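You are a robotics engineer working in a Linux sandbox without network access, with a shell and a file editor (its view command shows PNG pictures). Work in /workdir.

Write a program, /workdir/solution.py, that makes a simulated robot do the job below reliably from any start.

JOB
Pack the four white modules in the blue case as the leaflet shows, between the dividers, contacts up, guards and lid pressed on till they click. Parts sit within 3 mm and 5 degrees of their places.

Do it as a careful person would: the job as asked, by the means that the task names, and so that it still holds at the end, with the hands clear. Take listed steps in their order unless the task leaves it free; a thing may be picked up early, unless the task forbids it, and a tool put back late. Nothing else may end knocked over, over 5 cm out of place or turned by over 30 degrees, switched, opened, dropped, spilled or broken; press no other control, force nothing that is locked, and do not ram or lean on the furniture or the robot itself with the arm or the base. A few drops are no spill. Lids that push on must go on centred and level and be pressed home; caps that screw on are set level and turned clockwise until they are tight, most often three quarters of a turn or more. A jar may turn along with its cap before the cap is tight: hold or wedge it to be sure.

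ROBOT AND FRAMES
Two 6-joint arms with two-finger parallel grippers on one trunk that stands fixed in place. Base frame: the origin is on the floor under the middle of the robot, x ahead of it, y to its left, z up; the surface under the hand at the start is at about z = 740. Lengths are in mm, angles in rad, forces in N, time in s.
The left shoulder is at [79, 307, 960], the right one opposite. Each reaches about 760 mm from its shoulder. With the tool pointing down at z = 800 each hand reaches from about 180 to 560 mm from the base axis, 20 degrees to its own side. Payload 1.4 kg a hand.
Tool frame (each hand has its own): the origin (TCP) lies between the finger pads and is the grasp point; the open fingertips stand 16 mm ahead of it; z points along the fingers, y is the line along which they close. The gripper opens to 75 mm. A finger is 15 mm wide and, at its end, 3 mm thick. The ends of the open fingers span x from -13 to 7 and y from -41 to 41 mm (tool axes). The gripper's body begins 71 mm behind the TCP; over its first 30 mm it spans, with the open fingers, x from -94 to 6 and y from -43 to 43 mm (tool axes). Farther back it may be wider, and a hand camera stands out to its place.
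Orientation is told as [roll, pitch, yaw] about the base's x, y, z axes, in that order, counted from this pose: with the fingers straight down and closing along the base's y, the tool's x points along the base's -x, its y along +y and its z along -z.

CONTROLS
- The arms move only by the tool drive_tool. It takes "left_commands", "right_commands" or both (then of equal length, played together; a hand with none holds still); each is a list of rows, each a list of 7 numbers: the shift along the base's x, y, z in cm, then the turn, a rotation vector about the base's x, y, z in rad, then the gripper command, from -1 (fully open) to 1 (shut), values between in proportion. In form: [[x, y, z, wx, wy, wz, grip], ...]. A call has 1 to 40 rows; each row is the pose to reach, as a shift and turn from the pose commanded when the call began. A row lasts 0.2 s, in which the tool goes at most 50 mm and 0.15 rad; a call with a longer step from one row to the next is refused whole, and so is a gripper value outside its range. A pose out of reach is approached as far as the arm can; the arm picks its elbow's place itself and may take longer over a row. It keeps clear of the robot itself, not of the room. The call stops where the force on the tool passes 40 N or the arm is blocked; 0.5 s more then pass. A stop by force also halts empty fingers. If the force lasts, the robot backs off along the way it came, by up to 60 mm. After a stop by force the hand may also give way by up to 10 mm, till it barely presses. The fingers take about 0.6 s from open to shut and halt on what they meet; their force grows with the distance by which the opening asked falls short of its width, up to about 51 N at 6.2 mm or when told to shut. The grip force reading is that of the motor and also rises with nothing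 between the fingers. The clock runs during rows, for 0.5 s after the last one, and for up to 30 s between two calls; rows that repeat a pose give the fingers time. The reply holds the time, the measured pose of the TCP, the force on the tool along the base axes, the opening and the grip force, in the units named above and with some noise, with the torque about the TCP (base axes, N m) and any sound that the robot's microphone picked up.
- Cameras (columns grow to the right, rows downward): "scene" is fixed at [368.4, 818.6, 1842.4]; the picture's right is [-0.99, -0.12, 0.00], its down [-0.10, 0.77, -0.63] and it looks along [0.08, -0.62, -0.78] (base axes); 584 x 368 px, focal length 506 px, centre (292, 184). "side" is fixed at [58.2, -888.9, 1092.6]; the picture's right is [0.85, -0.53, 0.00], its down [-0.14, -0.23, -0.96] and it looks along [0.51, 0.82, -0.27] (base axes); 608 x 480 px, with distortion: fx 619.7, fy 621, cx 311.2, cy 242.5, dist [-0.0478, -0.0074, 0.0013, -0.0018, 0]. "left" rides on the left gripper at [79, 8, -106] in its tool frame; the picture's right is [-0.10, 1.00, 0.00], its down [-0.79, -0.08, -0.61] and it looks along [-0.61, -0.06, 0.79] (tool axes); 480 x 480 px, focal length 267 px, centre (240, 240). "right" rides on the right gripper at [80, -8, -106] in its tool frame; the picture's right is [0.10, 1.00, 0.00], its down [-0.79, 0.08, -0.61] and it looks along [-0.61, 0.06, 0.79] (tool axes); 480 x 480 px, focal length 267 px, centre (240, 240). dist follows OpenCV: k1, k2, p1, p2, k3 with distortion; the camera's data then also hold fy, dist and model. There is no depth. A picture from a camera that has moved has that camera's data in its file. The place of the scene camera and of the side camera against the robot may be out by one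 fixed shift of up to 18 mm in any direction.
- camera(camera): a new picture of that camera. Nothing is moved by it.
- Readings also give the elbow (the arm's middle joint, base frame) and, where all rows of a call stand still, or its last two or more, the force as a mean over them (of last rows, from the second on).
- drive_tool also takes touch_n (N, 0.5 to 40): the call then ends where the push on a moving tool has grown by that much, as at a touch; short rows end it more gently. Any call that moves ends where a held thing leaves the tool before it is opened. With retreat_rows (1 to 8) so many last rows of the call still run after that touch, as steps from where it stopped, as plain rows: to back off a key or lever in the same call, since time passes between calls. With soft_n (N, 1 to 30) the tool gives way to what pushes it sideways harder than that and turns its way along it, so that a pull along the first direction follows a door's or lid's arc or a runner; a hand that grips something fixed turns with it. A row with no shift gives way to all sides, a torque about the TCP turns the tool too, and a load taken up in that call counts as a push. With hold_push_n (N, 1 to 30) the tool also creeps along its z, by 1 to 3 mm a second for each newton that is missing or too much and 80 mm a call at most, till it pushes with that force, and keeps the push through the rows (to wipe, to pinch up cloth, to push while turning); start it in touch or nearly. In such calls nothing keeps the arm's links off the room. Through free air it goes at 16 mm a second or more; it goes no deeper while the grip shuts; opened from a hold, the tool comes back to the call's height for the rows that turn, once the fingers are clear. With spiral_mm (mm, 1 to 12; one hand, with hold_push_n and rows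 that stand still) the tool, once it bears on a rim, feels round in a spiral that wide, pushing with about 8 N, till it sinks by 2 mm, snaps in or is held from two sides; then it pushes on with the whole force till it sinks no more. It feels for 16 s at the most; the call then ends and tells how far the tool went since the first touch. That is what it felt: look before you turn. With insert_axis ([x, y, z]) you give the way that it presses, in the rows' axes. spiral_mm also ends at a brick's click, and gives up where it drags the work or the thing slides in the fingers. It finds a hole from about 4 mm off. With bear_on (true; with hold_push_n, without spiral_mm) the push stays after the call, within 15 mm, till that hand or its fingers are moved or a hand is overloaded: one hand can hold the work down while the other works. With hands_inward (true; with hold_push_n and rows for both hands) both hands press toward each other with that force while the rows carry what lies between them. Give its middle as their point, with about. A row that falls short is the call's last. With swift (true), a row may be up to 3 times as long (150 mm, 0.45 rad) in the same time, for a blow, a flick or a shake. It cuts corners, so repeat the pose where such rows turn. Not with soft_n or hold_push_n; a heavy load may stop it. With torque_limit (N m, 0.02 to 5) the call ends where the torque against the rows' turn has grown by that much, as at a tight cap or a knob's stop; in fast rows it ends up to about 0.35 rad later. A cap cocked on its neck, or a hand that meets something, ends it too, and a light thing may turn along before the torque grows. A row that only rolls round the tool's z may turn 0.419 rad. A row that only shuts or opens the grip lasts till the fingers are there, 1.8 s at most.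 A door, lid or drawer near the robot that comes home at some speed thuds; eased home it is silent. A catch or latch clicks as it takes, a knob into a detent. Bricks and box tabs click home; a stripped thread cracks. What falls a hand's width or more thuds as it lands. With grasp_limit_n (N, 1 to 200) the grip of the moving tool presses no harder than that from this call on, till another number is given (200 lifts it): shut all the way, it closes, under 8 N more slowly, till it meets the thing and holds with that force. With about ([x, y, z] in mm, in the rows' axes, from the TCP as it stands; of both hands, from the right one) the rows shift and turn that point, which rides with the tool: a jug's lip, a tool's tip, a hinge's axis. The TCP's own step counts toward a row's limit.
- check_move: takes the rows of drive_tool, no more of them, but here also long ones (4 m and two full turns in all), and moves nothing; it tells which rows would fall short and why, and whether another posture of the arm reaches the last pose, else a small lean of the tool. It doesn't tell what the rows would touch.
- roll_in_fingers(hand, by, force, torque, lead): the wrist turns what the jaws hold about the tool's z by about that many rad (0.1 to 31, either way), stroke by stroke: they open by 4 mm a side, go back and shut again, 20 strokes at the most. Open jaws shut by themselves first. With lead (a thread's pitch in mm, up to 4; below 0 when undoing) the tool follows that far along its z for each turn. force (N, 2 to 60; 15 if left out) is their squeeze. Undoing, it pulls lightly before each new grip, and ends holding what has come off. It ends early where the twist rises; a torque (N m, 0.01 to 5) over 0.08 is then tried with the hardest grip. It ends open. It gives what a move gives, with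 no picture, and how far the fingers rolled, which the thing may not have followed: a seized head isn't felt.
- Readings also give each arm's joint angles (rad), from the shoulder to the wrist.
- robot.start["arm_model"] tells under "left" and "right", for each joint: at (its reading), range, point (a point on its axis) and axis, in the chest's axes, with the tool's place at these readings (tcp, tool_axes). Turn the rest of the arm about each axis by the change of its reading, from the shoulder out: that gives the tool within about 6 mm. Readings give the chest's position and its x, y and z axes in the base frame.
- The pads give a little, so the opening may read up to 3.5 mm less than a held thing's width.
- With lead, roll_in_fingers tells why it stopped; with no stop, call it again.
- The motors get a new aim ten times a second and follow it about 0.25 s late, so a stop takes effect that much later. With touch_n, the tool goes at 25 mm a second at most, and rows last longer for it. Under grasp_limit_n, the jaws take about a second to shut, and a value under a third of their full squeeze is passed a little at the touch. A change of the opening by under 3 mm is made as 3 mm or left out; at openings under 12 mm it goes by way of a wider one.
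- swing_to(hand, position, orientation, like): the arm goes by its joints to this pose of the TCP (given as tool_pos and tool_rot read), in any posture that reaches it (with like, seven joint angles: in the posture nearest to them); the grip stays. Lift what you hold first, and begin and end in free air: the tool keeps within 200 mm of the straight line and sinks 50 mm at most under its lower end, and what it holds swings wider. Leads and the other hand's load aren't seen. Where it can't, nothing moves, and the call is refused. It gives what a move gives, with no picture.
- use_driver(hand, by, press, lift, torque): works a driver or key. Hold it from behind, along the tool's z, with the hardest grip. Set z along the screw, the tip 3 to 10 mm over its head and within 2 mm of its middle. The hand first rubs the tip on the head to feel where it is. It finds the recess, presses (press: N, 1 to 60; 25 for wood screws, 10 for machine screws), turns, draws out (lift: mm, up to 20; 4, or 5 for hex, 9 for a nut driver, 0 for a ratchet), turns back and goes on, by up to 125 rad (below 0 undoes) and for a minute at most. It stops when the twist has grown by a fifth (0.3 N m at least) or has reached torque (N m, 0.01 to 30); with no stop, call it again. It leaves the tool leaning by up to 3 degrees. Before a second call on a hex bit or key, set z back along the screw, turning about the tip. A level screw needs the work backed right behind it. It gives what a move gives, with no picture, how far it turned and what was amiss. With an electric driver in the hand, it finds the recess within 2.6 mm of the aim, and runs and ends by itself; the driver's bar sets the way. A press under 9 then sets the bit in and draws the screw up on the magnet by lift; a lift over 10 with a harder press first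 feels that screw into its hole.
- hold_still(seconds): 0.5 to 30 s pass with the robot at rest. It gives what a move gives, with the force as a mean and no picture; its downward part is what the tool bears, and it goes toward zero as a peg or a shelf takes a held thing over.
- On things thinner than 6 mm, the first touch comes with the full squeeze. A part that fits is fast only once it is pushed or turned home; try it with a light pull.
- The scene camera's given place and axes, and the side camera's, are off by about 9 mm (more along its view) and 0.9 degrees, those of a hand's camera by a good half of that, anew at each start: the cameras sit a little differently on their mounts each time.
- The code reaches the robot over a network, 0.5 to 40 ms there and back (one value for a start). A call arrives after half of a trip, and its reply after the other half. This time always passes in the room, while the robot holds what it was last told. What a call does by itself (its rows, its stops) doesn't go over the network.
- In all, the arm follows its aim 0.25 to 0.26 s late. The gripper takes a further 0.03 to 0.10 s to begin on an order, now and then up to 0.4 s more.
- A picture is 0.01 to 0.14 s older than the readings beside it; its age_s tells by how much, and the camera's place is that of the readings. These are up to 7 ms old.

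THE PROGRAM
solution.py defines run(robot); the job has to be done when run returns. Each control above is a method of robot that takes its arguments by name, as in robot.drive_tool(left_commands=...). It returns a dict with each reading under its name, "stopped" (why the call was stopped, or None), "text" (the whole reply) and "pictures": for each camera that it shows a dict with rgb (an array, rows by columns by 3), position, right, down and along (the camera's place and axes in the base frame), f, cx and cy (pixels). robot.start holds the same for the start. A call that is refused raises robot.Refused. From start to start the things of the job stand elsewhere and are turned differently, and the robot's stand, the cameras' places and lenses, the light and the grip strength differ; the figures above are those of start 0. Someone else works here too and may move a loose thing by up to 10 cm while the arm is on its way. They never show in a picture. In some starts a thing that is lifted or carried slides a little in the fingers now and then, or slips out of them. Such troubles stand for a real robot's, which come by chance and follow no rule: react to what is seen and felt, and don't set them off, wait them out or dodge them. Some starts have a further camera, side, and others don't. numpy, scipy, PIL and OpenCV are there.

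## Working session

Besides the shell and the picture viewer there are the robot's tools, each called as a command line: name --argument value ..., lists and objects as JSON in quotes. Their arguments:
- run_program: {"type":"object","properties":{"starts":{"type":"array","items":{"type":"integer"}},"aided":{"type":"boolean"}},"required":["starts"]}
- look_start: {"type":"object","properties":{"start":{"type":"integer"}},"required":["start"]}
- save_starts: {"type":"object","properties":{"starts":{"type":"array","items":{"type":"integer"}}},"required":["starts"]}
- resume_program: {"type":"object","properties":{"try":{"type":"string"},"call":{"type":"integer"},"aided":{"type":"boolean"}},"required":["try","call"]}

Start 0 reads:
time_s: 0.0
left_tool_pos: [298.5, 403.8, 964.3]
left_tool_rot: [0.002, 0.01, 0.011]
left_force: [0.6, -1.0, -0.5]
left_moment: [-0.03, -0.01, 0.02]
left_gripper_width: 75.0
left_finger_force: 0.1
left_joint angles: [-0.351, 0.12, 0.0, 1.761, 1.269, 1.576, -0.342]
left_elbow: [109.0, 318.1, 1222.0]
right_tool_pos: [316.8, -234.6, 1023.1]
right_tool_rot: [0.012, 0.002, 0.003]
right_force: [-1.0, -0.2, 0.3]
right_moment: [0.02, 0.01, -0.02]
right_gripper_width: 75.0
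right_finger_force: 0.0
right_joint angles: [0.208, 0.148, 0.0, 1.496, 1.497, 1.559, 0.204]
right_elbow: [117.1, -288.2, 1220.9]
chest position: [-0.0, 0.1, 959.9]
chest axes: [[1.0, -0.0004, 0.0], [0.0004, 1.0, 0.0], [0.0, 0.0, 1.0]]
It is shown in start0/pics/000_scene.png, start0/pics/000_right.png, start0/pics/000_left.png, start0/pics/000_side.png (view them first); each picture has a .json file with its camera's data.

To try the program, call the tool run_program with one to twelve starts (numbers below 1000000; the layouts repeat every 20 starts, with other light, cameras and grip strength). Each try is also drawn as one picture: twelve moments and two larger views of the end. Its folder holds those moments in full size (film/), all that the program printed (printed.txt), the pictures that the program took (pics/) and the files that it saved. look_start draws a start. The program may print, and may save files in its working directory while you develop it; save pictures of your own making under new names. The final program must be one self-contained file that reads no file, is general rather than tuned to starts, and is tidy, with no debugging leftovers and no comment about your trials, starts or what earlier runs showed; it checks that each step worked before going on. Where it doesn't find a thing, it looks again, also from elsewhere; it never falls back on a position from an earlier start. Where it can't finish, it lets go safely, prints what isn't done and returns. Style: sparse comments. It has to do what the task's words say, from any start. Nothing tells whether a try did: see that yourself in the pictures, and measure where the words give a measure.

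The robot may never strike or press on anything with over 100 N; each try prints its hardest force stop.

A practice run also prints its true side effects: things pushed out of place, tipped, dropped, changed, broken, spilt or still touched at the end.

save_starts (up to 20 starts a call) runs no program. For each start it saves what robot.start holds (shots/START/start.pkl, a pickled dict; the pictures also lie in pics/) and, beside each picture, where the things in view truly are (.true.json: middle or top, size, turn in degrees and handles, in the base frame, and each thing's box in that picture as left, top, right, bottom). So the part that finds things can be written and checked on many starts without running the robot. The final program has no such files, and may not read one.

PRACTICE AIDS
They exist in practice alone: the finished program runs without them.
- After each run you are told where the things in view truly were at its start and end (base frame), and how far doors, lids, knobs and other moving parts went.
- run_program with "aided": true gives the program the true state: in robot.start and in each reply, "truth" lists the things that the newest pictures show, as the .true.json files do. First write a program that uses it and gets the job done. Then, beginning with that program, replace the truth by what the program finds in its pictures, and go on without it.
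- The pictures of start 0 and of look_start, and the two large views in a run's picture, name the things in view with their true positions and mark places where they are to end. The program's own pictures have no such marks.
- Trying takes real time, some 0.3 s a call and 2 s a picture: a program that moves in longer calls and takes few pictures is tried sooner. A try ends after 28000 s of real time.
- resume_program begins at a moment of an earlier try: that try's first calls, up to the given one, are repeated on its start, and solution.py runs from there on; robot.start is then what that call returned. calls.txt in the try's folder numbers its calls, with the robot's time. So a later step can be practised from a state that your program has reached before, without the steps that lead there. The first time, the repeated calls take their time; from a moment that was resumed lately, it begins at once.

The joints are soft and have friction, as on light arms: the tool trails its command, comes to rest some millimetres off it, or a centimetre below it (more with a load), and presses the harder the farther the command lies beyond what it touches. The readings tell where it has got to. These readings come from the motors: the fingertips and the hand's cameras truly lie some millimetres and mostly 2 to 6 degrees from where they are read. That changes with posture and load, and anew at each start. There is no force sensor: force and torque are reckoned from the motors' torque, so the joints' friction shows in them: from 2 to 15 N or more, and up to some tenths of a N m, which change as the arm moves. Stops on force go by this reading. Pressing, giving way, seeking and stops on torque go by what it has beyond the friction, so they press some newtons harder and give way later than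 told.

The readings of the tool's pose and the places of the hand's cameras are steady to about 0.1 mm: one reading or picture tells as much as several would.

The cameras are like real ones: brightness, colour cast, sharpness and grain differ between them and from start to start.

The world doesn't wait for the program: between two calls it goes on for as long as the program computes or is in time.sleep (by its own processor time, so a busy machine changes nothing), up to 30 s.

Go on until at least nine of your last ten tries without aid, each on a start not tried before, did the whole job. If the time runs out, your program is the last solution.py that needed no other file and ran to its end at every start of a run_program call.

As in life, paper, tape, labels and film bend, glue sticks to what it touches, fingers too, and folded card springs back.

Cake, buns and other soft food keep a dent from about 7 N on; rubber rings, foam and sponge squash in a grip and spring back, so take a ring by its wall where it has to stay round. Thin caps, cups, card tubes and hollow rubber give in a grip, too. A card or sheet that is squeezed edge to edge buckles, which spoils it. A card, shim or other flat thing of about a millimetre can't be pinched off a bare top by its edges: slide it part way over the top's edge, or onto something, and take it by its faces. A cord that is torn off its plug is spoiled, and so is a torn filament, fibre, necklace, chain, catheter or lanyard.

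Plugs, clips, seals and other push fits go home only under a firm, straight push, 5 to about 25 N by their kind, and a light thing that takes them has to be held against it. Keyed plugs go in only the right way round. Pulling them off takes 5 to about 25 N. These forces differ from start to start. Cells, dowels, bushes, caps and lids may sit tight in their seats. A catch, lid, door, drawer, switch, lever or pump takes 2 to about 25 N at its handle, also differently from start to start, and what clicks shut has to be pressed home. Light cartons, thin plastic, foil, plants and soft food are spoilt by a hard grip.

```bash
cd /workdir; ls -laR . | head -50; cat start0/pics/*.json | head -200; nproc; free -g
```

```text
.:
total 16
drwxr-xr-x  4 agent agent 4096 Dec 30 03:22 .
drwxr-xr-x 22 root  root  4096 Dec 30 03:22 ..
drwxr-xr-x  2 agent agent 4096 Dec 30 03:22 pics
drwxr-xr-x  3 agent agent 4096 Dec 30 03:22 start0

./pics:
total 8
drwxr-xr-x 2 agent agent 4096 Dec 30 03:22 .
drwxr-xr-x 4 agent agent 4096 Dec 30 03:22 ..

./start0:
total 12
drwxr-xr-x 3 agent agent 4096 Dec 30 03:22 .
drwxr-xr-x 4 agent agent 4096 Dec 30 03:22 ..
drwxr-xr-x 2 agent agent 4096 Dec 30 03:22 pics

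./start0/pics:
total 1320
drwxr-xr-x 2 agent agent   4096 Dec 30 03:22 .
drwxr-xr-x 3 agent agent   4096 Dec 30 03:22 ..
-rw-r--r-- 1 agent agent    197 Jan  1  1970 000_left.json
-rw-r--r-- 1 agent agent 281460 Jan  1  1970 000_left.png
-rw-r--r-- 1 agent agent    196 Jan  1  1970 000_right.json
-rw-r--r-- 1 agent agent 302628 Jan  1  1970 000_right.png
-rw-r--r-- 1 agent agent    197 Jan  1  1970 000_scene.json
-rw-r--r-- 1 agent agent 361138 Jan  1  1970 000_scene.png
-rw-r--r-- 1 agent agent    274 Jan  1  1970 000_side.json
-rw-r--r-- 1 agent agent 376493 Jan  1  1970 000_side.png
{"position": [219.0, 410.2, 1071.0], "right": [0.0882, 0.9961, 0.0004], "down": [0.7949, -0.0706, 0.6027], "along": [0.6004, -0.0528, -0.7979], "f": 267.1, "cx": 240.0, "cy": 240.0, "age_s": 0.098}{"position": [237.3, -243.7, 1128.8], "right": [-0.1007, 0.9949, 0.0116], "down": [0.788, 0.0727, 0.6113], "along": [0.6073, 0.0706, -0.7914], "f": 267.1, "cx": 240.0, "cy": 240.0, "age_s": 0.108}{"position": [368.4, 818.6, 1842.4], "right": [-0.9925, -0.1225, 0.0], "down": [-0.0955, 0.7735, -0.6265], "along": [0.0767, -0.6218, -0.7794], "f": 505.5, "cx": 292.0, "cy": 184.0, "age_s": 0.095}{"position": [58.2, -888.9, 1092.6], "right": [0.848, -0.5299, 0.0], "down": [-0.1443, -0.2309, -0.9622], "along": [0.5099, 0.816, -0.2722], "f": 619.7, "cx": 311.2, "cy": 242.5, "fy": 621.0, "dist": [-0.0478, -0.0074, 0.0013, -0.0018, 0], "model": "radial", "age_s": 0.087}2
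               total        used        free      shared  buff/cache   available
Mem:               3           0           3           0           0           3
Swap:              0           0           0
```

View /workdir/start0/pics/000_scene.png

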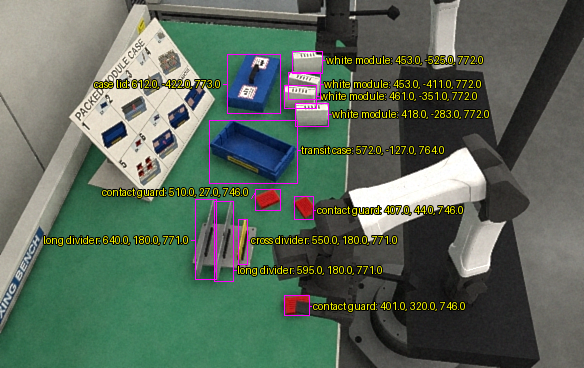

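View /workdir/start0/pics/000_right.png

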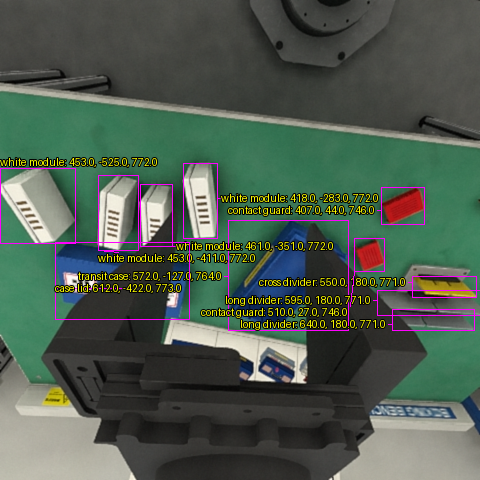

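View /workdir/start0/pics/000_left.png

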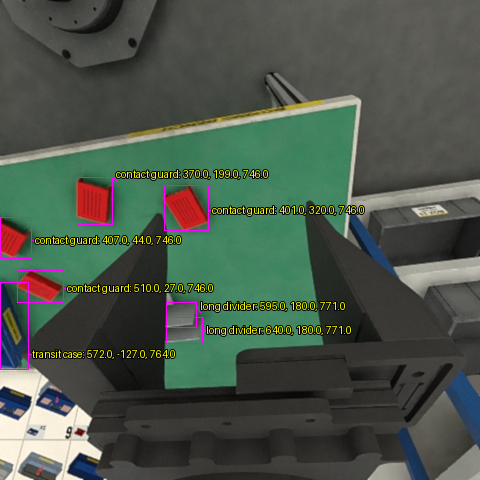

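View /workdir/start0/pics/000_side.png

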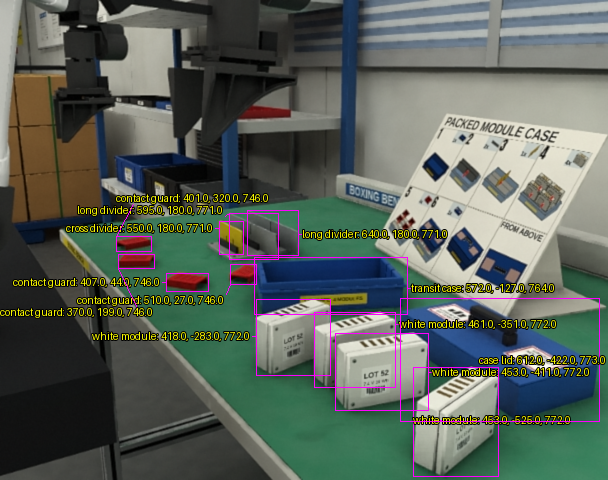

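save_starts --starts '[0,1,2,3,4,5,6,7,8,9,10,11,12,13,14,15,16,17,18,19]'

```text
shots/0: start.pkl, pics/000_scene.true.json, pics/000_right.true.json, pics/000_left.true.json, pics/000_side.true.json
shots/1: start.pkl, pics/000_scene.true.json, pics/000_right.true.json, pics/000_left.true.json, pics/000_side.true.json
shots/2: start.pkl, pics/000_scene.true.json, pics/000_right.true.json, pics/000_left.true.json, pics/000_side.true.json
shots/3: start.pkl, pics/000_scene.true.json, pics/000_right.true.json, pics/000_left.true.json, pics/000_side.true.json
shots/4: start.pkl, pics/000_scene.true.json, pics/000_right.true.json, pics/000_left.true.json, pics/000_side.true.json
shots/5: start.pkl, pics/000_scene.true.json, pics/000_right.true.json, pics/000_left.true.json, pics/000_side.true.json
shots/6: start.pkl, pics/000_scene.true.json, pics/000_right.true.json, pics/000_left.true.json, pics/000_side.true.json
shots/7: start.pkl, pics/000_scene.true.json, pics/000_right.true.json, pics/000_left.true.json, pics/000_side.true.json
shots/8: start.pkl, pics/000_scene.true.json, pics/000_right.true.json, pics/000_left.true.json, pics/000_side.true.json
shots/9: start.pkl, pics/000_scene.true.json, pics/000_right.true.json, pics/000_left.true.json, pics/000_side.true.json
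shots/10: start.pkl, pics/000_scene.true.json, pics/000_right.true.json, pics/000_left.true.json, pics/000_side.true.json
shots/11: start.pkl, pics/000_scene.true.json, pics/000_right.true.json, pics/000_left.true.json, pics/000_side.true.json
shots/12: start.pkl, pics/000_scene.true.json, pics/000_right.true.json, pics/000_left.true.json, pics/000_side.true.json
shots/13: start.pkl, pics/000_scene.true.json, pics/000_right.true.json, pics/000_left.true.json, pics/000_side.true.json
shots/14: start.pkl, pics/000_scene.true.json, pics/000_right.true.json, pics/000_left.true.json, pics/000_side.true.json
shots/15: start.pkl, pics/000_scene.true.json, pics/000_right.true.json, pics/000_left.true.json, pics/000_side.true.json
shots/16: start.pkl, pics/000_scene.true.json, pics/000_right.true.json, pics/000_left.true.json, pics/000_side.true.json
shots/17: start.pkl, pics/000_scene.true.json, pics/000_right.true.json, pics/000_left.true.json, pics/000_side.true.json
shots/18: start.pkl, pics/000_scene.true.json, pics/000_right.true.json, pics/000_left.true.json, pics/000_side.true.json
shots/19: start.pkl, pics/000_scene.true.json, pics/000_right.true.json, pics/000_left.true.json, pics/000_side.true.json
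```

look_start --start 1

```text
time_s: 0.0
left_tool_pos: [291.2, 415.6, 963.4]
left_tool_rot: [0.005, 0.016, 0.009]
left_force: [0.1, 0.5, 1.1]
left_moment: [0.04, 0.03, 0.01]
left_gripper_width: 75.0
left_finger_force: 0.1
left_joint angles: [-0.393, 0.113, 0.0, 1.773, 1.267, 1.583, -0.382]
left_elbow: [105.9, 319.0, 1222.0]
right_tool_pos: [225.8, -506.7, 1028.7]
right_tool_rot: [-0.005, -0.001, -0.012]
right_force: [-0.2, -0.3, 0.3]
right_moment: [0.0, -0.01, 0.0]
right_gripper_width: 75.0
right_finger_force: 0.0
right_joint angles: [-0.777, 0.098, 0.0, 1.529, 1.51, 1.573, -0.764]
right_elbow: [92.8, -332.1, 1222.8]
chest position: [0.1, -0.1, 960.1]
chest axes: [[1.0, -0.0004, 0.0], [0.0004, 1.0, 0.0], [0.0, 0.0, 1.0]]
pictures: runs/002_start1/pics/000_scene.png, runs/002_start1/pics/000_right.png, runs/002_start1/pics/000_left.png, runs/002_start1/pics/000_side.png
```

```bash
cd /workdir; ls shots/0 shots/0/pics; cat shots/0/pics/000_scene.true.json; echo; python3 -c "
import pickle
d=pickle.load(open('shots/0/start.pkl','rb'))
for k,v in d.items():
    if k=='pictures':
        for c,p in v.items(): print(c,{a:(b if a!='rgb' else b.shape) for a,b in p.items()})
    else: print(k,repr(v))
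"; python3 -V; pip list 2>/dev/null
```

```text
shots/0:
pics
start.pkl

shots/0/pics:
000_left.json
000_left.png
000_left.true.json
000_right.json
000_right.png
000_right.true.json
000_scene.json
000_scene.png
000_scene.true.json
000_side.json
000_side.png
000_side.true.json
{"time_s": 0.0, "things": [{"name": "transit case", "centre": [572.0, -127.0, 764.0], "size": [220.0, 115.0, 48.0], "yaw": -23.0, "tilt": 0, "foot_top_z": [740.0, 788.0], "box": [209, 120, 297, 183]}, {"name": "long divider", "centre": [595.0, 180.0, 771.0], "size": [204.0, 3.0, 46.0], "yaw": -90.0, "tilt": 0, "foot_top_z": [748.0, 794.0], "box": [214, 201, 233, 281]}, {"name": "long divider", "centre": [640.0, 180.0, 771.0], "size": [204.0, 3.0, 46.0], "yaw": -90.0, "tilt": 0, "foot_top_z": [748.0, 794.0], "box": [195, 199, 216, 279]}, {"name": "cross divider", "centre": [550.0, 180.0, 771.0], "size": [99.0, 3.0, 46.0], "yaw": -90.0, "tilt": 0, "foot_top_z": [748.0, 794.0], "box": [238, 219, 247, 264]}, {"name": "white module", "centre": [418.0, -283.0, 772.0], "size": [94.0, 32.0, 64.0], "yaw": 10.0, "tilt": 0, "foot_top_z": [740.0, 804.0], "box": [295, 103, 328, 126]}, {"name": "white module", "centre": [461.0, -351.0, 772.0], "size": [94.0, 32.0, 64.0], "yaw": -2.0, "tilt": 0, "foot_top_z": [740.0, 804.0], "box": [284, 85, 316, 108]}, {"name": "white module", "centre": [453.0, -411.0, 772.0], "size": [94.0, 32.0, 64.0], "yaw": -12.0, "tilt": 0, "foot_top_z": [740.0, 804.0], "box": [288, 72, 320, 99]}, {"name": "white module", "centre": [453.0, -525.0, 772.0], "size": [94.0, 32.0, 64.0], "yaw": 14.0, "tilt": 0, "foot_top_z": [740.0, 804.0], "box": [292, 51, 322, 73]}, {"name": "contact guard", "centre": [510.0, 27.0, 746.0], "size": [56.0, 38.0, 13.0], "yaw": 35.0, "tilt": 0, "foot_top_z": [740.0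, 753.0], "box": [255, 189, 280, 210]}, {"name": "contact guard", "centre": [407.0, 44.0, 746.0], "size": [56.0, 38.0, 13.0], "yaw": 127.0, "tilt": 0, "foot_top_z": [740.0, 753.0], "box": [294, 196, 313, 219]}, {"name": "contact guard", "centre": [370.0, 199.0, 746.0], "size": [56.0, 38.0, 13.0], "yaw": -29.0, "tilt": 0, "foot_top_z": [740.0, 753.0]}, {"name": "contact guard", "centre": [401.0, 320.0, 746.0], "size": [56.0, 38.0, 13.0], "yaw": 12.0, "tilt": 0, "foot_top_z": [740.0, 753.0], "box": [284, 295, 309, 315]}, {"name": "case lid", "centre": [612.0, -422.0, 773.0], "size": [219.0, 114.0, 67.0], "yaw": -97.0, "tilt": 0, "foot_top_z": [740.0, 807.0], "box": [227, 54, 280, 113]}]}
stopped None
text 'time_s: 0.0\nleft_tool_pos: [298.5, 403.8, 964.3]\nleft_tool_rot: [0.002, 0.01, 0.011]\nleft_force: [0.6, -1.0, -0.5]\nleft_moment: [-0.03, -0.01, 0.02]\nleft_gripper_width: 75.0\nleft_finger_force: 0.1\nleft_joint angles: [-0.351, 0.12, 0.0, 1.761, 1.269, 1.576, -0.342]\nleft_elbow: [109.0, 318.1, 1222.0]\nright_tool_pos: [316.8, -234.6, 1023.1]\nright_tool_rot: [0.012, 0.002, 0.003]\nright_force: [-1.0, -0.2, 0.3]\nright_moment: [0.02, 0.01, -0.02]\nright_gripper_width: 75.0\nright_finger_force: 0.0\nright_joint angles: [0.208, 0.148, 0.0, 1.496, 1.497, 1.559, 0.204]\nright_elbow: [117.1, -288.2, 1220.9]\nchest position: [-0.0, 0.1, 959.9]\nchest axes: [[1.0, -0.0004, 0.0], [0.0004, 1.0, 0.0], [0.0, 0.0, 1.0]]'
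time_s 0.0
left_tool_pos [298.5, 403.8, 964.3]
left_tool_rot [0.002, 0.01, 0.011]
left_force [0.6, -1.0, -0.5]
left_moment [-0.03, -0.01, 0.02]
left_gripper_width 75.0
left_finger_force 0.1
left_joint angles [-0.351, 0.12, 0.0, 1.761, 1.269, 1.576, -0.342]
left_elbow [109.0, 318.1, 1222.0]
right_tool_pos [316.8, -234.6, 1023.1]
right_tool_rot [0.012, 0.002, 0.003]
right_force [-1.0, -0.2, 0.3]
right_moment [0.02, 0.01, -0.02]
right_gripper_width 75.0
right_finger_force 0.0
right_joint angles [0.208, 0.148, 0.0, 1.496, 1.497, 1.559, 0.204]
right_elbow [117.1, -288.2, 1220.9]
chest position [-0.0, 0.1, 959.9]
chest axes [[1.0, -0.0004, 0.0], [0.0004, 1.0, 0.0], [0.0, 0.0, 1.0]]
scene {'position': array([ 368.4,  818.6, 1842.4]), 'right': array([-0.9925, -0.1225,  0.    ]), 'down': array([-0.0955,  0.7735, -0.6265]), 'along': array([ 0.0767, -0.6218, -0.7794]), 'f': 505.5, 'cx': 292.0, 'cy': 184.0, 'age_s': 0.095, 'rgb': (368, 584, 3)}
right {'position': array([ 237.3, -243.7, 1128.8]), 'right': array([-0.1007,  0.9949,  0.0116]), 'down': array([0.788 , 0.0727, 0.6113]), 'along': array([ 0.6073,  0.0706, -0.7914]), 'f': 267.1, 'cx': 240.0, 'cy': 240.0, 'age_s': 0.108, 'rgb': (480, 480, 3)}
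left {'position': array([ 219. ,  410.2, 1071. ]), 'right': array([8.820e-02, 9.961e-01, 4.000e-04]), 'down': array([ 0.7949, -0.0706,  0.6027]), 'along': array([ 0.6004, -0.0528, -0.7979]), 'f': 267.1, 'cx': 240.0, 'cy': 240.0, 'age_s': 0.098, 'rgb': (480, 480, 3)}
side {'position': array([  58.2, -888.9, 1092.6]), 'right': array([ 0.848 , -0.5299,  0.    ]), 'down': array([-0.1443, -0.2309, -0.9622]), 'along': array([ 0.5099,  0.816 , -0.2722]), 'f': 619.7, 'cx': 311.2, 'cy': 242.5, 'fy': 621.0, 'dist': array([-0.0478, -0.0074,  0.0013, -0.0018,  0.    ]), 'model': 'radial', 'age_s': 0.087, 'rgb': (480, 608, 3)}
arm_model {'left': {'at': [-0.35133, 0.12078, 0.0, 1.76174, 1.26903, 1.57656, -0.34121], 'range': [[-2.58309, 3.01942], [-1.53589, 2.05949], [0.0, 0.0], [0.03491, 3.05433], [-1.53589, 1.53589], [0.03491, 3.10669], [-2.05949, 2.05949]], 'point': [[60.0, 300.0, -40.9], [78.8, 306.9, 0.0], [78.8, 306.9, 0.0], [108.6, 317.8, 262.1], [344.9, 404.4, 244.1], [381.3, 417.7, 169.7], [343.8, 404.2, 134.8]], 'axis': [[0.0, 0.0, -1.0], [-0.3441, 0.9389, 0.0], [0.0, 0.0, 0.0], [-0.3441, 0.9389, 0.0], [-0.3441, 0.9389, 0.0], [0.9389, 0.3441, -0.0099], [0.0113, -0.002, 0.9999]], 'slides': [False, False, False, False, False, False, False], 'tcp': [298.3, 404.0, 4.3], 'tool_axes': [[-0.9999, -0.0101, 0.0113], [-0.0101, 0.9999, 0.0021], [-0.0113, 0.002, -0.9999]]}, 'right': {'at': [0.20822, 0.14765, 0.0, 1.49575, 1.49732, 1.55858, 0.2042], 'range': [[-2.58309, 3.01942], [-1.53589, 2.05949], [0.0, 0.0], [0.03491, 3.05433], [-1.53589, 1.53589], [0.03491, 3.10669], [-2.05949, 2.05949]], 'point': [[60.0, -300.0, -40.9], [79.6, -295.8, 0.0], [79.6, -295.8, 0.0], [117.6, -287.8, 261.1], [360.9, -236.4, 303.2], [399.6, -228.2, 229.2], [360.9, -236.0, 193.9]], 'axis': [[0.0, 0.0, 1.0],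 [-0.2067, 0.9784, 0.0], [0.0, 0.0, 0.0], [-0.2067, 0.9784, 0.0], [-0.2067, 0.9784, 0.0], [-0.9784, -0.2067, -0.0009], [-0.0017, 0.0122, -0.9999]], 'slides': [False, False, False, False, False, False, False], 'tcp': [316.7, -234.6, 63.0], 'tool_axes': [[-1.0, -0.004, 0.0016], [-0.004, 0.9999, 0.0122], [-0.0017, 0.0122, -0.9999]]}}
Python 3.13.15
```

View /workdir/runs/002_start1/pics/000_scene.png

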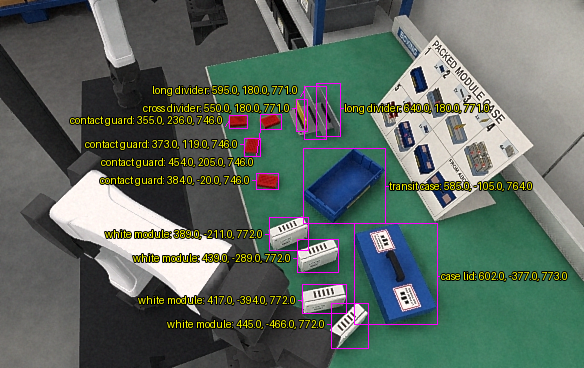

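View /workdir/runs/002_start1/pics/000_side.png

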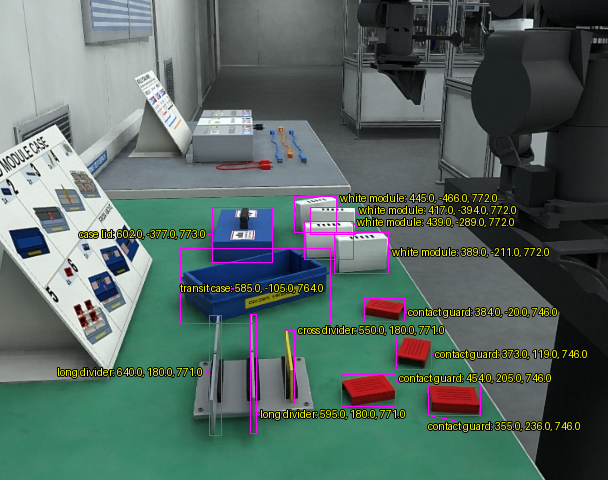

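```bash
cd /workdir; mkdir -p dev view; python3 -c "
import numpy, scipy, cv2, PIL; print(numpy.__version__, scipy.__version__, cv2.__version__, PIL.__version__)
import json,glob,pickle
for s in range(20):
    th={}
    seen=[]
    for c in ['scene','side','left','right']:
        for t in json.load(open(f'shots/{s}/pics/000_{c}.true.json'))['things']:
            k=(t['name'],tuple(t['centre']))
            if k not in th: th[k]=t
    d=pickle.load(open(f'shots/{s}/start.pkl','rb'))
    print('start',s,'L',d['left_tool_pos'],'R',d['right_tool_pos'],'chest',d['chest position'],'scene',d['pictures']['scene']['position'],d['pictures']['scene']['rgb'].shape,'side',d['pictures']['side']['position'])
    for n in ['transit case','case lid','long divider','cross divider','white module','contact guard']:
        print('   ',n,[(*map(int,t['centre']),int(t['yaw'])) for (a,b),t in th.items() if a==n], set(tuple(t['size']) for (a,b),t in th.items() if a==n))
    print('   others',[a for a,b in th if a not in ['transit case','case lid','long divider','cross divider','white module','contact guard']])
"; which gcc g++ cc; python3 -c "import torch" ; python3 -c "import matplotlib"; python3 -c "import sklearn"
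```

```text
2.3.5 1.16.1 4.12.0 12.3.0
start 0 L [298.5, 403.8, 964.3] R [316.8, -234.6, 1023.1] chest [-0.0, 0.1, 959.9] scene [ 368.4  818.6 1842.4] (368, 584, 3) side [  58.2 -888.9 1092.6]
    transit case [(572, -127, 764, -23)] {(220.0, 115.0, 48.0)}
    case lid [(612, -422, 773, -97)] {(219.0, 114.0, 67.0)}
    long divider [(595, 180, 771, -90), (640, 180, 771, -90)] {(204.0, 3.0, 46.0)}
    cross divider [(550, 180, 771, -90)] {(99.0, 3.0, 46.0)}
    white module [(418, -283, 772, 10), (461, -351, 772, -2), (453, -411, 772, -12), (453, -525, 772, 14)] {(94.0, 32.0, 64.0)}
    contact guard [(510, 27, 746, 35), (407, 44, 746, 127), (370, 199, 746, -29), (401, 320, 746, 12)] {(56.0, 38.0, 13.0)}
   others []
start 1 L [291.2, 415.6, 963.4] R [225.8, -506.7, 1028.7] chest [0.1, -0.1, 960.1] scene [ 265.3 -639.  1644. ] (368, 584, 3) side [ 601.1  851.1 1177.9]
    transit case [(585, -105, 764, -152)] {(220.0, 115.0, 48.0)}
    case lid [(602, -377, 773, -93)] {(219.0, 114.0, 67.0)}
    long divider [(595, 180, 771, -90), (640, 180, 771, -90)] {(204.0, 3.0, 46.0)}
    cross divider [(550, 180, 771, -90)] {(99.0, 3.0, 46.0)}
    white module [(389, -211, 772, 7), (439, -289, 772, 3), (417, -394, 772, -6), (445, -466, 772, 26)] {(94.0, 32.0, 64.0)}
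    contact guard [(384, -20, 746, -27), (373, 119, 746, -115), (454, 205, 746, 10), (355, 236, 746, -11)] {(56.0, 38.0, 13.0)}
   others []
start 2 L [318.4, 92.7, 965.7] R [342.1, -194.8, 965.0] chest [-0.1, -0.0, 959.9] scene [1044.7 -300.7 1520. ] (368, 584, 3) side [ 246.5 -889.7 1144.6]
    transit case [(594, -58, 764, -102)] {(220.0, 115.0, 48.0)}
    case lid [(625, -330, 773, -92)] {(219.0, 114.0, 67.0)}
    long divider [(595, 230, 771, -90), (640, 230, 771, -90)] {(204.0, 3.0, 46.0)}
    cross divider [(550, 230, 771, -90)] {(99.0, 3.0, 46.0)}
    white module [(392, -204, 772, 10), (483, -273, 772, 7), (483, -360, 772, -168), (373, -436, 772, -1)] {(94.0, 32.0, 64.0)}
    contact guard [(466, 48, 746, 1), (368, 85, 746, 7), (431, 217, 746, -20), (419, 302, 746, 19)] {(56.0, 38.0, 13.0)}
   others []
start 3 L [302.0, 389.9, 963.9] R [317.6, -233.6, 1017.6] chest [0.0, 0.1, 959.8] scene [ 794.   518.  1493.3] (368, 584, 3) side [ 134.8 -929.2 1268.1]
    transit case [(505, -176, 764, 91)] {(220.0, 115.0, 48.0)}
    case lid [(573, -468, 773, -106)] {(219.0, 114.0, 67.0)}
    long divider [(545, 130, 771, -90), (590, 130, 771, -90)] {(204.0, 3.0, 46.0)}
    cross divider [(500, 130, 771, -90)] {(99.0, 3.0, 46.0)}
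    white module [(368, -222, 772, 9), (336, -285, 772, -2), (368, -369, 772, 14), (352, -542, 772, 8)] {(94.0, 32.0, 64.0)}
    contact guard [(380, 12, 746, 135), (351, 114, 746, 8), (435, 167, 746, 160), (508, 287, 746, 35)] {(56.0, 38.0, 13.0)}
   others []
start 4 L [321.9, 92.5, 965.8] R [247.7, -481.9, 964.0] chest [0.1, 0.0, 959.9] scene [ 171.8 -949.2 1766.3] (368, 584, 3) side [ -14.1 1073.5 1166.7]
    transit case [(572, -44, 764, -10)] {(220.0, 115.0, 48.0)}
    case lid [(612, -278, 773, -90)] {(219.0, 114.0, 67.0)}
    long divider [(595, 230, 771, -90), (640, 230, 771, -90)] {(204.0, 3.0, 46.0)}
    cross divider [(550, 230, 771, -90)] {(99.0, 3.0, 46.0)}
    white module [(492, -210, 772, 36), (465, -291, 772, -2), (483, -342, 772, 4), (537, -478, 772, -19)] {(94.0, 32.0, 64.0)}
    contact guard [(387, 67, 746, 3), (402, 205, 746, -6), (404, 274, 746, 21), (385, 348, 746, -28)] {(56.0, 38.0, 13.0)}
   others []
start 5 L [297.8, 398.5, 964.0] R [321.8, -226.5, 996.1] chest [0.2, 0.1, 960.0] scene [  341.9 -1229.1  1580.3] (368, 584, 3) side [   37.9 -1713.7  1246.2]
    transit case [(573, -143, 764, 50)] {(220.0, 115.0, 48.0)}
    case lid [(604, -395, 773, -91)] {(219.0, 114.0, 67.0)}
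    long divider [(595, 130, 771, -90), (640, 130, 771, -90)] {(204.0, 3.0, 46.0)}
    cross divider [(550, 130, 771, -90)] {(99.0, 3.0, 46.0)}
    white module [(392, -251, 772, 9), (441, -363, 772, -22), (465, -458, 772, 17), (494, -569, 772, 11)] {(94.0, 32.0, 64.0)}
    contact guard [(361, -108, 746, -1), (536, 31, 746, -8), (363, 141, 746, 21), (445, 167, 746, -46)] {(56.0, 38.0, 13.0)}
   others []
start 6 L [315.8, 346.2, 964.4] R [314.7, -439.5, 1010.5] chest [-0.1, 0.0, 959.9] scene [  24.   248.2 1688. ] (368, 584, 3) side [  -62.5 -1628.4  1575.8]
    transit case [(385, -256, 764, 179)] {(220.0, 115.0, 48.0)}
    case lid [(607, -472, 773, -118)] {(219.0, 114.0, 67.0)}
    long divider [(495, 80, 771, -90), (540, 80, 771, -90)] {(204.0, 3.0, 46.0)}
    cross divider [(450, 80, 771, -90)] {(99.0, 3.0, 46.0)}
    white module [(289, -359, 772, -16), (288, -445, 772, 5), (401, -502, 772, -37), (328, -600, 772, -18)] {(94.0, 32.0, 64.0)}
    contact guard [(504, -96, 746, -7), (405, -61, 746, 156), (307, 88, 746, 0), (289, 177, 746, 91)] {(56.0, 38.0, 13.0)}
   others []
start 7 L [305.6, 386.1, 964.1] R [342.1, -296.4, 966.1] chest [0.1, 0.1, 960.0] scene [  21.3  266.8 1673.7] (368, 584, 3) side [   36.7 -1612.2  1549.9]
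    transit case [(507, -145, 764, -105)] {(220.0, 115.0, 48.0)}
    case lid [(576, -452, 773, -91)] {(219.0, 114.0, 67.0)}
    long divider [(545, 130, 771, -90), (590, 130, 771, -90)] {(204.0, 3.0, 46.0)}
    cross divider [(500, 130, 771, -90)] {(99.0, 3.0, 46.0)}
    white module [(328, -226, 772, 23), (352, -351, 772, -10), (356, -440, 772, 10), (453, -555, 772, 39)] {(94.0, 32.0, 64.0)}
    contact guard [(359, -70, 746, -9), (379, 36, 746, 25), (427, 128, 746, 1), (432, 240, 746, 6)] {(56.0, 38.0, 13.0)}
   others []
start 8 L [293.3, 413.6, 963.9] R [325.0, -222.9, 1008.0] chest [-0.0, 0.1, 960.0] scene [ 568.5  558.8 1579.7] (368, 584, 3) side [ 182.8 -840.9 1248.5]
    transit case [(571, -112, 764, -103)] {(220.0, 115.0, 48.0)}
    case lid [(612, -375, 773, -89)] {(219.0, 114.0, 67.0)}
    long divider [(595, 180, 771, -90), (640, 180, 771, -90)] {(204.0, 3.0, 46.0)}
    cross divider [(550, 180, 771, -90)] {(99.0, 3.0, 46.0)}
    white module [(404, -256, 772, -22), (405, -341, 772, -8), (445, -398, 772, 3), (414, -462, 772, -11)] {(94.0, 32.0, 64.0)}
    contact guard [(437, -49, 746, 19), (380, 107, 746, -16), (429, 185, 746, -171), (464, 284, 746, 28)] {(56.0, 38.0, 13.0)}
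   others []
start 9 L [315.9, 347.0, 963.9] R [156.8, -536.8, 991.6] chest [0.1, -0.0, 959.9] scene [-1.3000e+00  5.0990e+02  1.9418e+03] (368, 584, 3) side [ 192.  -973.7 1284. ]
    transit case [(439, -264, 764, 165)] {(220.0, 115.0, 48.0)}
    case lid [(658, -514, 773, -111)] {(219.0, 114.0, 67.0)}
    long divider [(545, 30, 771, -90), (590, 30, 771, -90)] {(204.0, 3.0, 46.0)}
    cross divider [(500, 30, 771, -90)] {(99.0, 3.0, 46.0)}
    white module [(403, -403, 772, 14), (349, -491, 772, 7), (475, -476, 772, -19), (478, -586, 772, -75)] {(94.0, 32.0, 64.0)}
    contact guard [(484, -85, 746, -15), (400, -133, 746, 37), (379, 29, 746, 21), (456, 142, 746, -10)] {(56.0, 38.0, 13.0)}
   others []
start 10 L [317.7, 107.5, 965.5] R [287.8, -167.4, 1024.6] chest [-0.1, -0.0, 959.9] scene [ 994.7   -4.9 1602.8] (368, 584, 3) side [ 258.   770.9 1067.6]
    transit case [(536, -47, 764, -90)] {(220.0, 115.0, 48.0)}
    case lid [(560, -296, 773, -85)] {(219.0, 114.0, 67.0)}
    long divider [(545, 230, 771, -90), (590, 230, 771, -90)] {(204.0, 3.0, 46.0)}
    cross divider [(500, 230, 771, -90)] {(99.0, 3.0, 46.0)}
    white module [(370, -209, 772, 18), (398, -298, 772, -8), (406, -369, 772, 9), (462, -471, 772, 13)] {(94.0, 32.0, 64.0)}
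    contact guard [(330, 61, 746, -3), (376, 148, 746, -28), (462, 130, 746, -22), (415, 294, 746, -46)] {(56.0, 38.0, 13.0)}
   others []
start 11 L [268.6, -22.4, 967.2] R [262.1, -294.4, 1021.2] chest [0.1, -0.1, 960.0] scene [ 941.7  -23.7 1543. ] (368, 584, 3) side [ 339.5  888.5 1259.3]
    transit case [(465, -310, 764, -88)] {(220.0, 115.0, 48.0)}
    case lid [(615, -581, 773, -111)] {(219.0, 114.0, 67.0)}
    long divider [(495, -20, 771, -90), (540, -20, 771, -90)] {(204.0, 3.0, 46.0)}
    cross divider [(450, -20, 771, -90)] {(99.0, 3.0, 46.0)}
    white module [(271, -339, 772, 32), (435, -534, 772, 10), (294, -576, 772, 7), (328, -657, 772, -13)] {(94.0, 32.0, 64.0)}
    contact guard [(341, -176, 746, -3), (318, -105, 746, 19), (303, 21, 746, -8), (304, 98, 746, -20)] {(56.0, 38.0, 13.0)}
   others []
start 12 L [292.7, 410.4, 964.7] R [278.2, -184.2, 1015.6] chest [0.0, 0.1, 959.9] scene [ 710.3  690.7 1901.6] (368, 584, 3) side [ -295.3 -1077.4  1226.6]
    transit case [(572, -113, 764, -42)] {(220.0, 115.0, 48.0)}
    case lid [(603, -395, 773, -92)] {(219.0, 114.0, 67.0)}
    long divider [(595, 180, 771, -90), (640, 180, 771, -90)] {(204.0, 3.0, 46.0)}
    cross divider [(550, 180, 771, -90)] {(99.0, 3.0, 46.0)}
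    white module [(368, -207, 772, -10), (415, -344, 772, 11), (419, -414, 772, -8), (462, -504, 772, 78)] {(94.0, 32.0, 64.0)}
    contact guard [(406, 50, 746, -16), (359, 117, 746, -5), (404, 188, 746, 0), (529, 293, 746, 6)] {(56.0, 38.0, 13.0)}
   others []
start 13 L [319.3, 100.2, 965.0] R [345.0, -190.2, 965.4] chest [-0.0, -0.1, 960.1] scene [  22.  -976.8 1710.6] (368, 584, 3) side [ 224.1  796.7 1194.3]
    transit case [(545, -39, 764, -107)] {(220.0, 115.0, 48.0)}
    case lid [(587, -329, 773, -92)] {(219.0, 114.0, 67.0)}
    long divider [(545, 230, 771, -90), (590, 230, 771, -90)] {(204.0, 3.0, 46.0)}
    cross divider [(500, 230, 771, -90)] {(99.0, 3.0, 46.0)}
    white module [(406, -229, 772, -5), (401, -294, 772, -12), (393, -376, 772, 0), (393, -459, 772, 23)] {(94.0, 32.0, 64.0)}
    contact guard [(403, 29, 746, 17), (313, 92, 746, 12), (416, 144, 746, 0), (501, 343, 746, -105)] {(56.0, 38.0, 13.0)}
   others []
start 14 L [292.4, 413.8, 996.5] R [307.8, -245.8, 964.5] chest [-0.0, 0.1, 960.1] scene [1015.8  899.5 1561.2] (368, 584, 3) side [ 244.7 -929.  1155.7]
    transit case [(560, -101, 764, -86)] {(220.0, 115.0, 48.0)}
    case lid [(633, -367, 773, -107)] {(219.0, 114.0, 67.0)}
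    long divider [(595, 180, 771, -90), (640, 180, 771, -90)] {(204.0, 3.0, 46.0)}
    cross divider [(550, 180, 771, -90)] {(99.0, 3.0, 46.0)}
    white module [(383, -234, 772, 0), (478, -304, 772, -23), (381, -419, 772, 3), (410, -506, 772, 2)] {(94.0, 32.0, 64.0)}
    contact guard [(400, -11, 746, 9), (543, 65, 746, 4), (379, 114, 746, -26), (426, 238, 746, -176)] {(56.0, 38.0, 13.0)}
   others []
start 15 L [269.6, -36.1, 968.7] R [267.1, -290.3, 964.6] chest [-0.2, -0.1, 960.1] scene [ -341.9 -1044.3  1570.3] (368, 584, 3) side [ 343.1  941.8 1155.1]
    transit case [(462, -311, 764, -75)] {(220.0, 115.0, 48.0)}
    case lid [(559, -593, 773, -89)] {(219.0, 114.0, 67.0)}
    long divider [(495, -20, 771, -90), (540, -20, 771, -90)] {(204.0, 3.0, 46.0)}
    cross divider [(450, -20, 771, -90)] {(99.0, 3.0, 46.0)}
    white module [(284, -401, 772, 31), (268, -521, 772, -7), (388, -617, 772, 7), (363, -688, 772, 172)] {(94.0, 32.0, 64.0)}
    contact guard [(307, -201, 746, 8), (334, -81, 746, -30), (342, 3, 746, -22), (440, 122, 746, -141)] {(56.0, 38.0, 13.0)}
   others []
start 16 L [293.3, 418.4, 1011.0] R [302.9, -252.6, 1024.9] chest [-0.0, -0.0, 960.0] scene [ 702.3  674.6 1425.1] (368, 584, 3) side [ 143.5 -915.5 1102.8]
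    transit case [(532, -99, 764, -90)] {(220.0, 115.0, 48.0)}
    case lid [(700, -373, 773, -94)] {(219.0, 114.0, 67.0)}
    long divider [(595, 180, 771, -90), (640, 180, 771, -90)] {(204.0, 3.0, 46.0)}
    cross divider [(550, 180, 771, -90)] {(99.0, 3.0, 46.0)}
    white module [(543, -248, 772, 3), (429, -293, 772, -8), (460, -396, 772, -6), (429, -485, 772, 124)] {(94.0, 32.0, 64.0)}
    contact guard [(387, -2, 746, -29), (356, 134, 746, -38), (347, 209, 746, -2), (461, 195, 746, 35)] {(56.0, 38.0, 13.0)}
   others []
start 17 L [271.9, 16.4, 967.0] R [296.6, -259.1, 965.2] chest [-0.0, 0.0, 960.0] scene [ 690.4  424.5 1530.8] (368, 584, 3) side [ 265.5  691.  1156.1]
    transit case [(505, -142, 764, -100)] {(220.0, 115.0, 48.0)}
    case lid [(616, -412, 773, -99)] {(219.0, 114.0, 67.0)}
    long divider [(545, 130, 771, -90), (590, 130, 771, -90)] {(204.0, 3.0, 46.0)}
    cross divider [(500, 130, 771, -90)] {(99.0, 3.0, 46.0)}
    white module [(321, -250, 772, 15), (381, -363, 772, -33), (386, -470, 772, -1), (442, -578, 772, 6)] {(94.0, 32.0, 64.0)}
    contact guard [(327, -89, 746, 33), (351, 21, 746, 0), (338, 174, 746, 2), (371, 256, 746, -173)] {(56.0, 38.0, 13.0)}
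   others []
start 18 L [294.5, 414.5, 992.6] R [218.0, -499.2, 1027.2] chest [0.2, 0.1, 960.1] scene [ 351.6 -843.5 1443.1] (368, 584, 3) side [  187.7 -1585.4  1607.6]
    transit case [(581, -82, 764, -161)] {(220.0, 115.0, 48.0)}
    case lid [(624, -341, 773, -97)] {(219.0, 114.0, 67.0)}
    long divider [(595, 180, 771, -90), (640, 180, 771, -90)] {(204.0, 3.0, 46.0)}
    cross divider [(550, 180, 771, -90)] {(99.0, 3.0, 46.0)}
    white module [(387, -217, 772, -2), (385, -335, 772, -35), (433, -415, 772, -7), (393, -494, 772, -24)] {(94.0, 32.0, 64.0)}
    contact guard [(399, -44, 746, -34), (381, 33, 746, 26), (387, 149, 746, -4), (462, 285, 746, 168)] {(56.0, 38.0, 13.0)}
   others []
start 19 L [289.4, 415.2, 957.1] R [332.5, -211.1, 965.3] chest [-0.0, -0.2, 960.1] scene [ 439.8  934.4 1742.7] (368, 584, 3) side [ -53.4 -789.5 1112.1]
    transit case [(540, -85, 764, -83)] {(220.0, 115.0, 48.0)}
    case lid [(673, -381, 773, -80)] {(219.0, 114.0, 67.0)}
    long divider [(595, 180, 771, -90), (640, 180, 771, -90)] {(204.0, 3.0, 46.0)}
    cross divider [(550, 180, 771, -90)] {(99.0, 3.0, 46.0)}
    white module [(420, -258, 772, -33), (497, -340, 772, -1), (479, -414, 772, -10), (529, -493, 772, 14)] {(94.0, 32.0, 64.0)}
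    contact guard [(385, -18, 746, 11), (412, 93, 746, 15), (407, 230, 746, 7), (461, 299, 746, 8)] {(56.0, 38.0, 13.0)}
   others []which: no gcc in (/usr/local/sbin:/usr/local/bin:/usr/sbin:/usr/bin:/sbin:/bin)
which: no g++ in (/usr/local/sbin:/usr/local/bin:/usr/sbin:/usr/bin:/sbin:/bin)
which: no cc in (/usr/local/sbin:/usr/local/bin:/usr/sbin:/usr/bin:/sbin:/bin)
Traceback (most recent call last):
  File "<string>", line 1, in <module>
    import torch
ModuleNotFoundError: No module named 'torch'
Traceback (most recent call last):
  File "<string>", line 1, in <module>
    import matplotlib
ModuleNotFoundError: No module named 'matplotlib'
Traceback (most recent call last):
  File "<string>", line 1, in <module>
    import sklearn
ModuleNotFoundError: No module named 'sklearn'
```

```bash
cd /workdir; python3 -c "
import cv2,pickle,numpy as np
ims=[]
for s in range(20):
    d=pickle.load(open(f'shots/{s}/start.pkl','rb'))
    im=d['pictures']['scene']['rgb'][:,:,::-1].copy()
    im=cv2.resize(im,(584,368))
    cv2.putText(im,str(s),(5,20),0,0.7,(0,255,255),2)
    ims.append(im)
for k in range(2):
    g=ims[k*10:k*10+10]+[np.zeros_like(ims[0])]*2
    cv2.imwrite(f'view/scenes{k}.png',np.vstack([np.hstack(g[i*3:i*3+3]) for i in range(4)]))
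"
```

```text
(no output)
```

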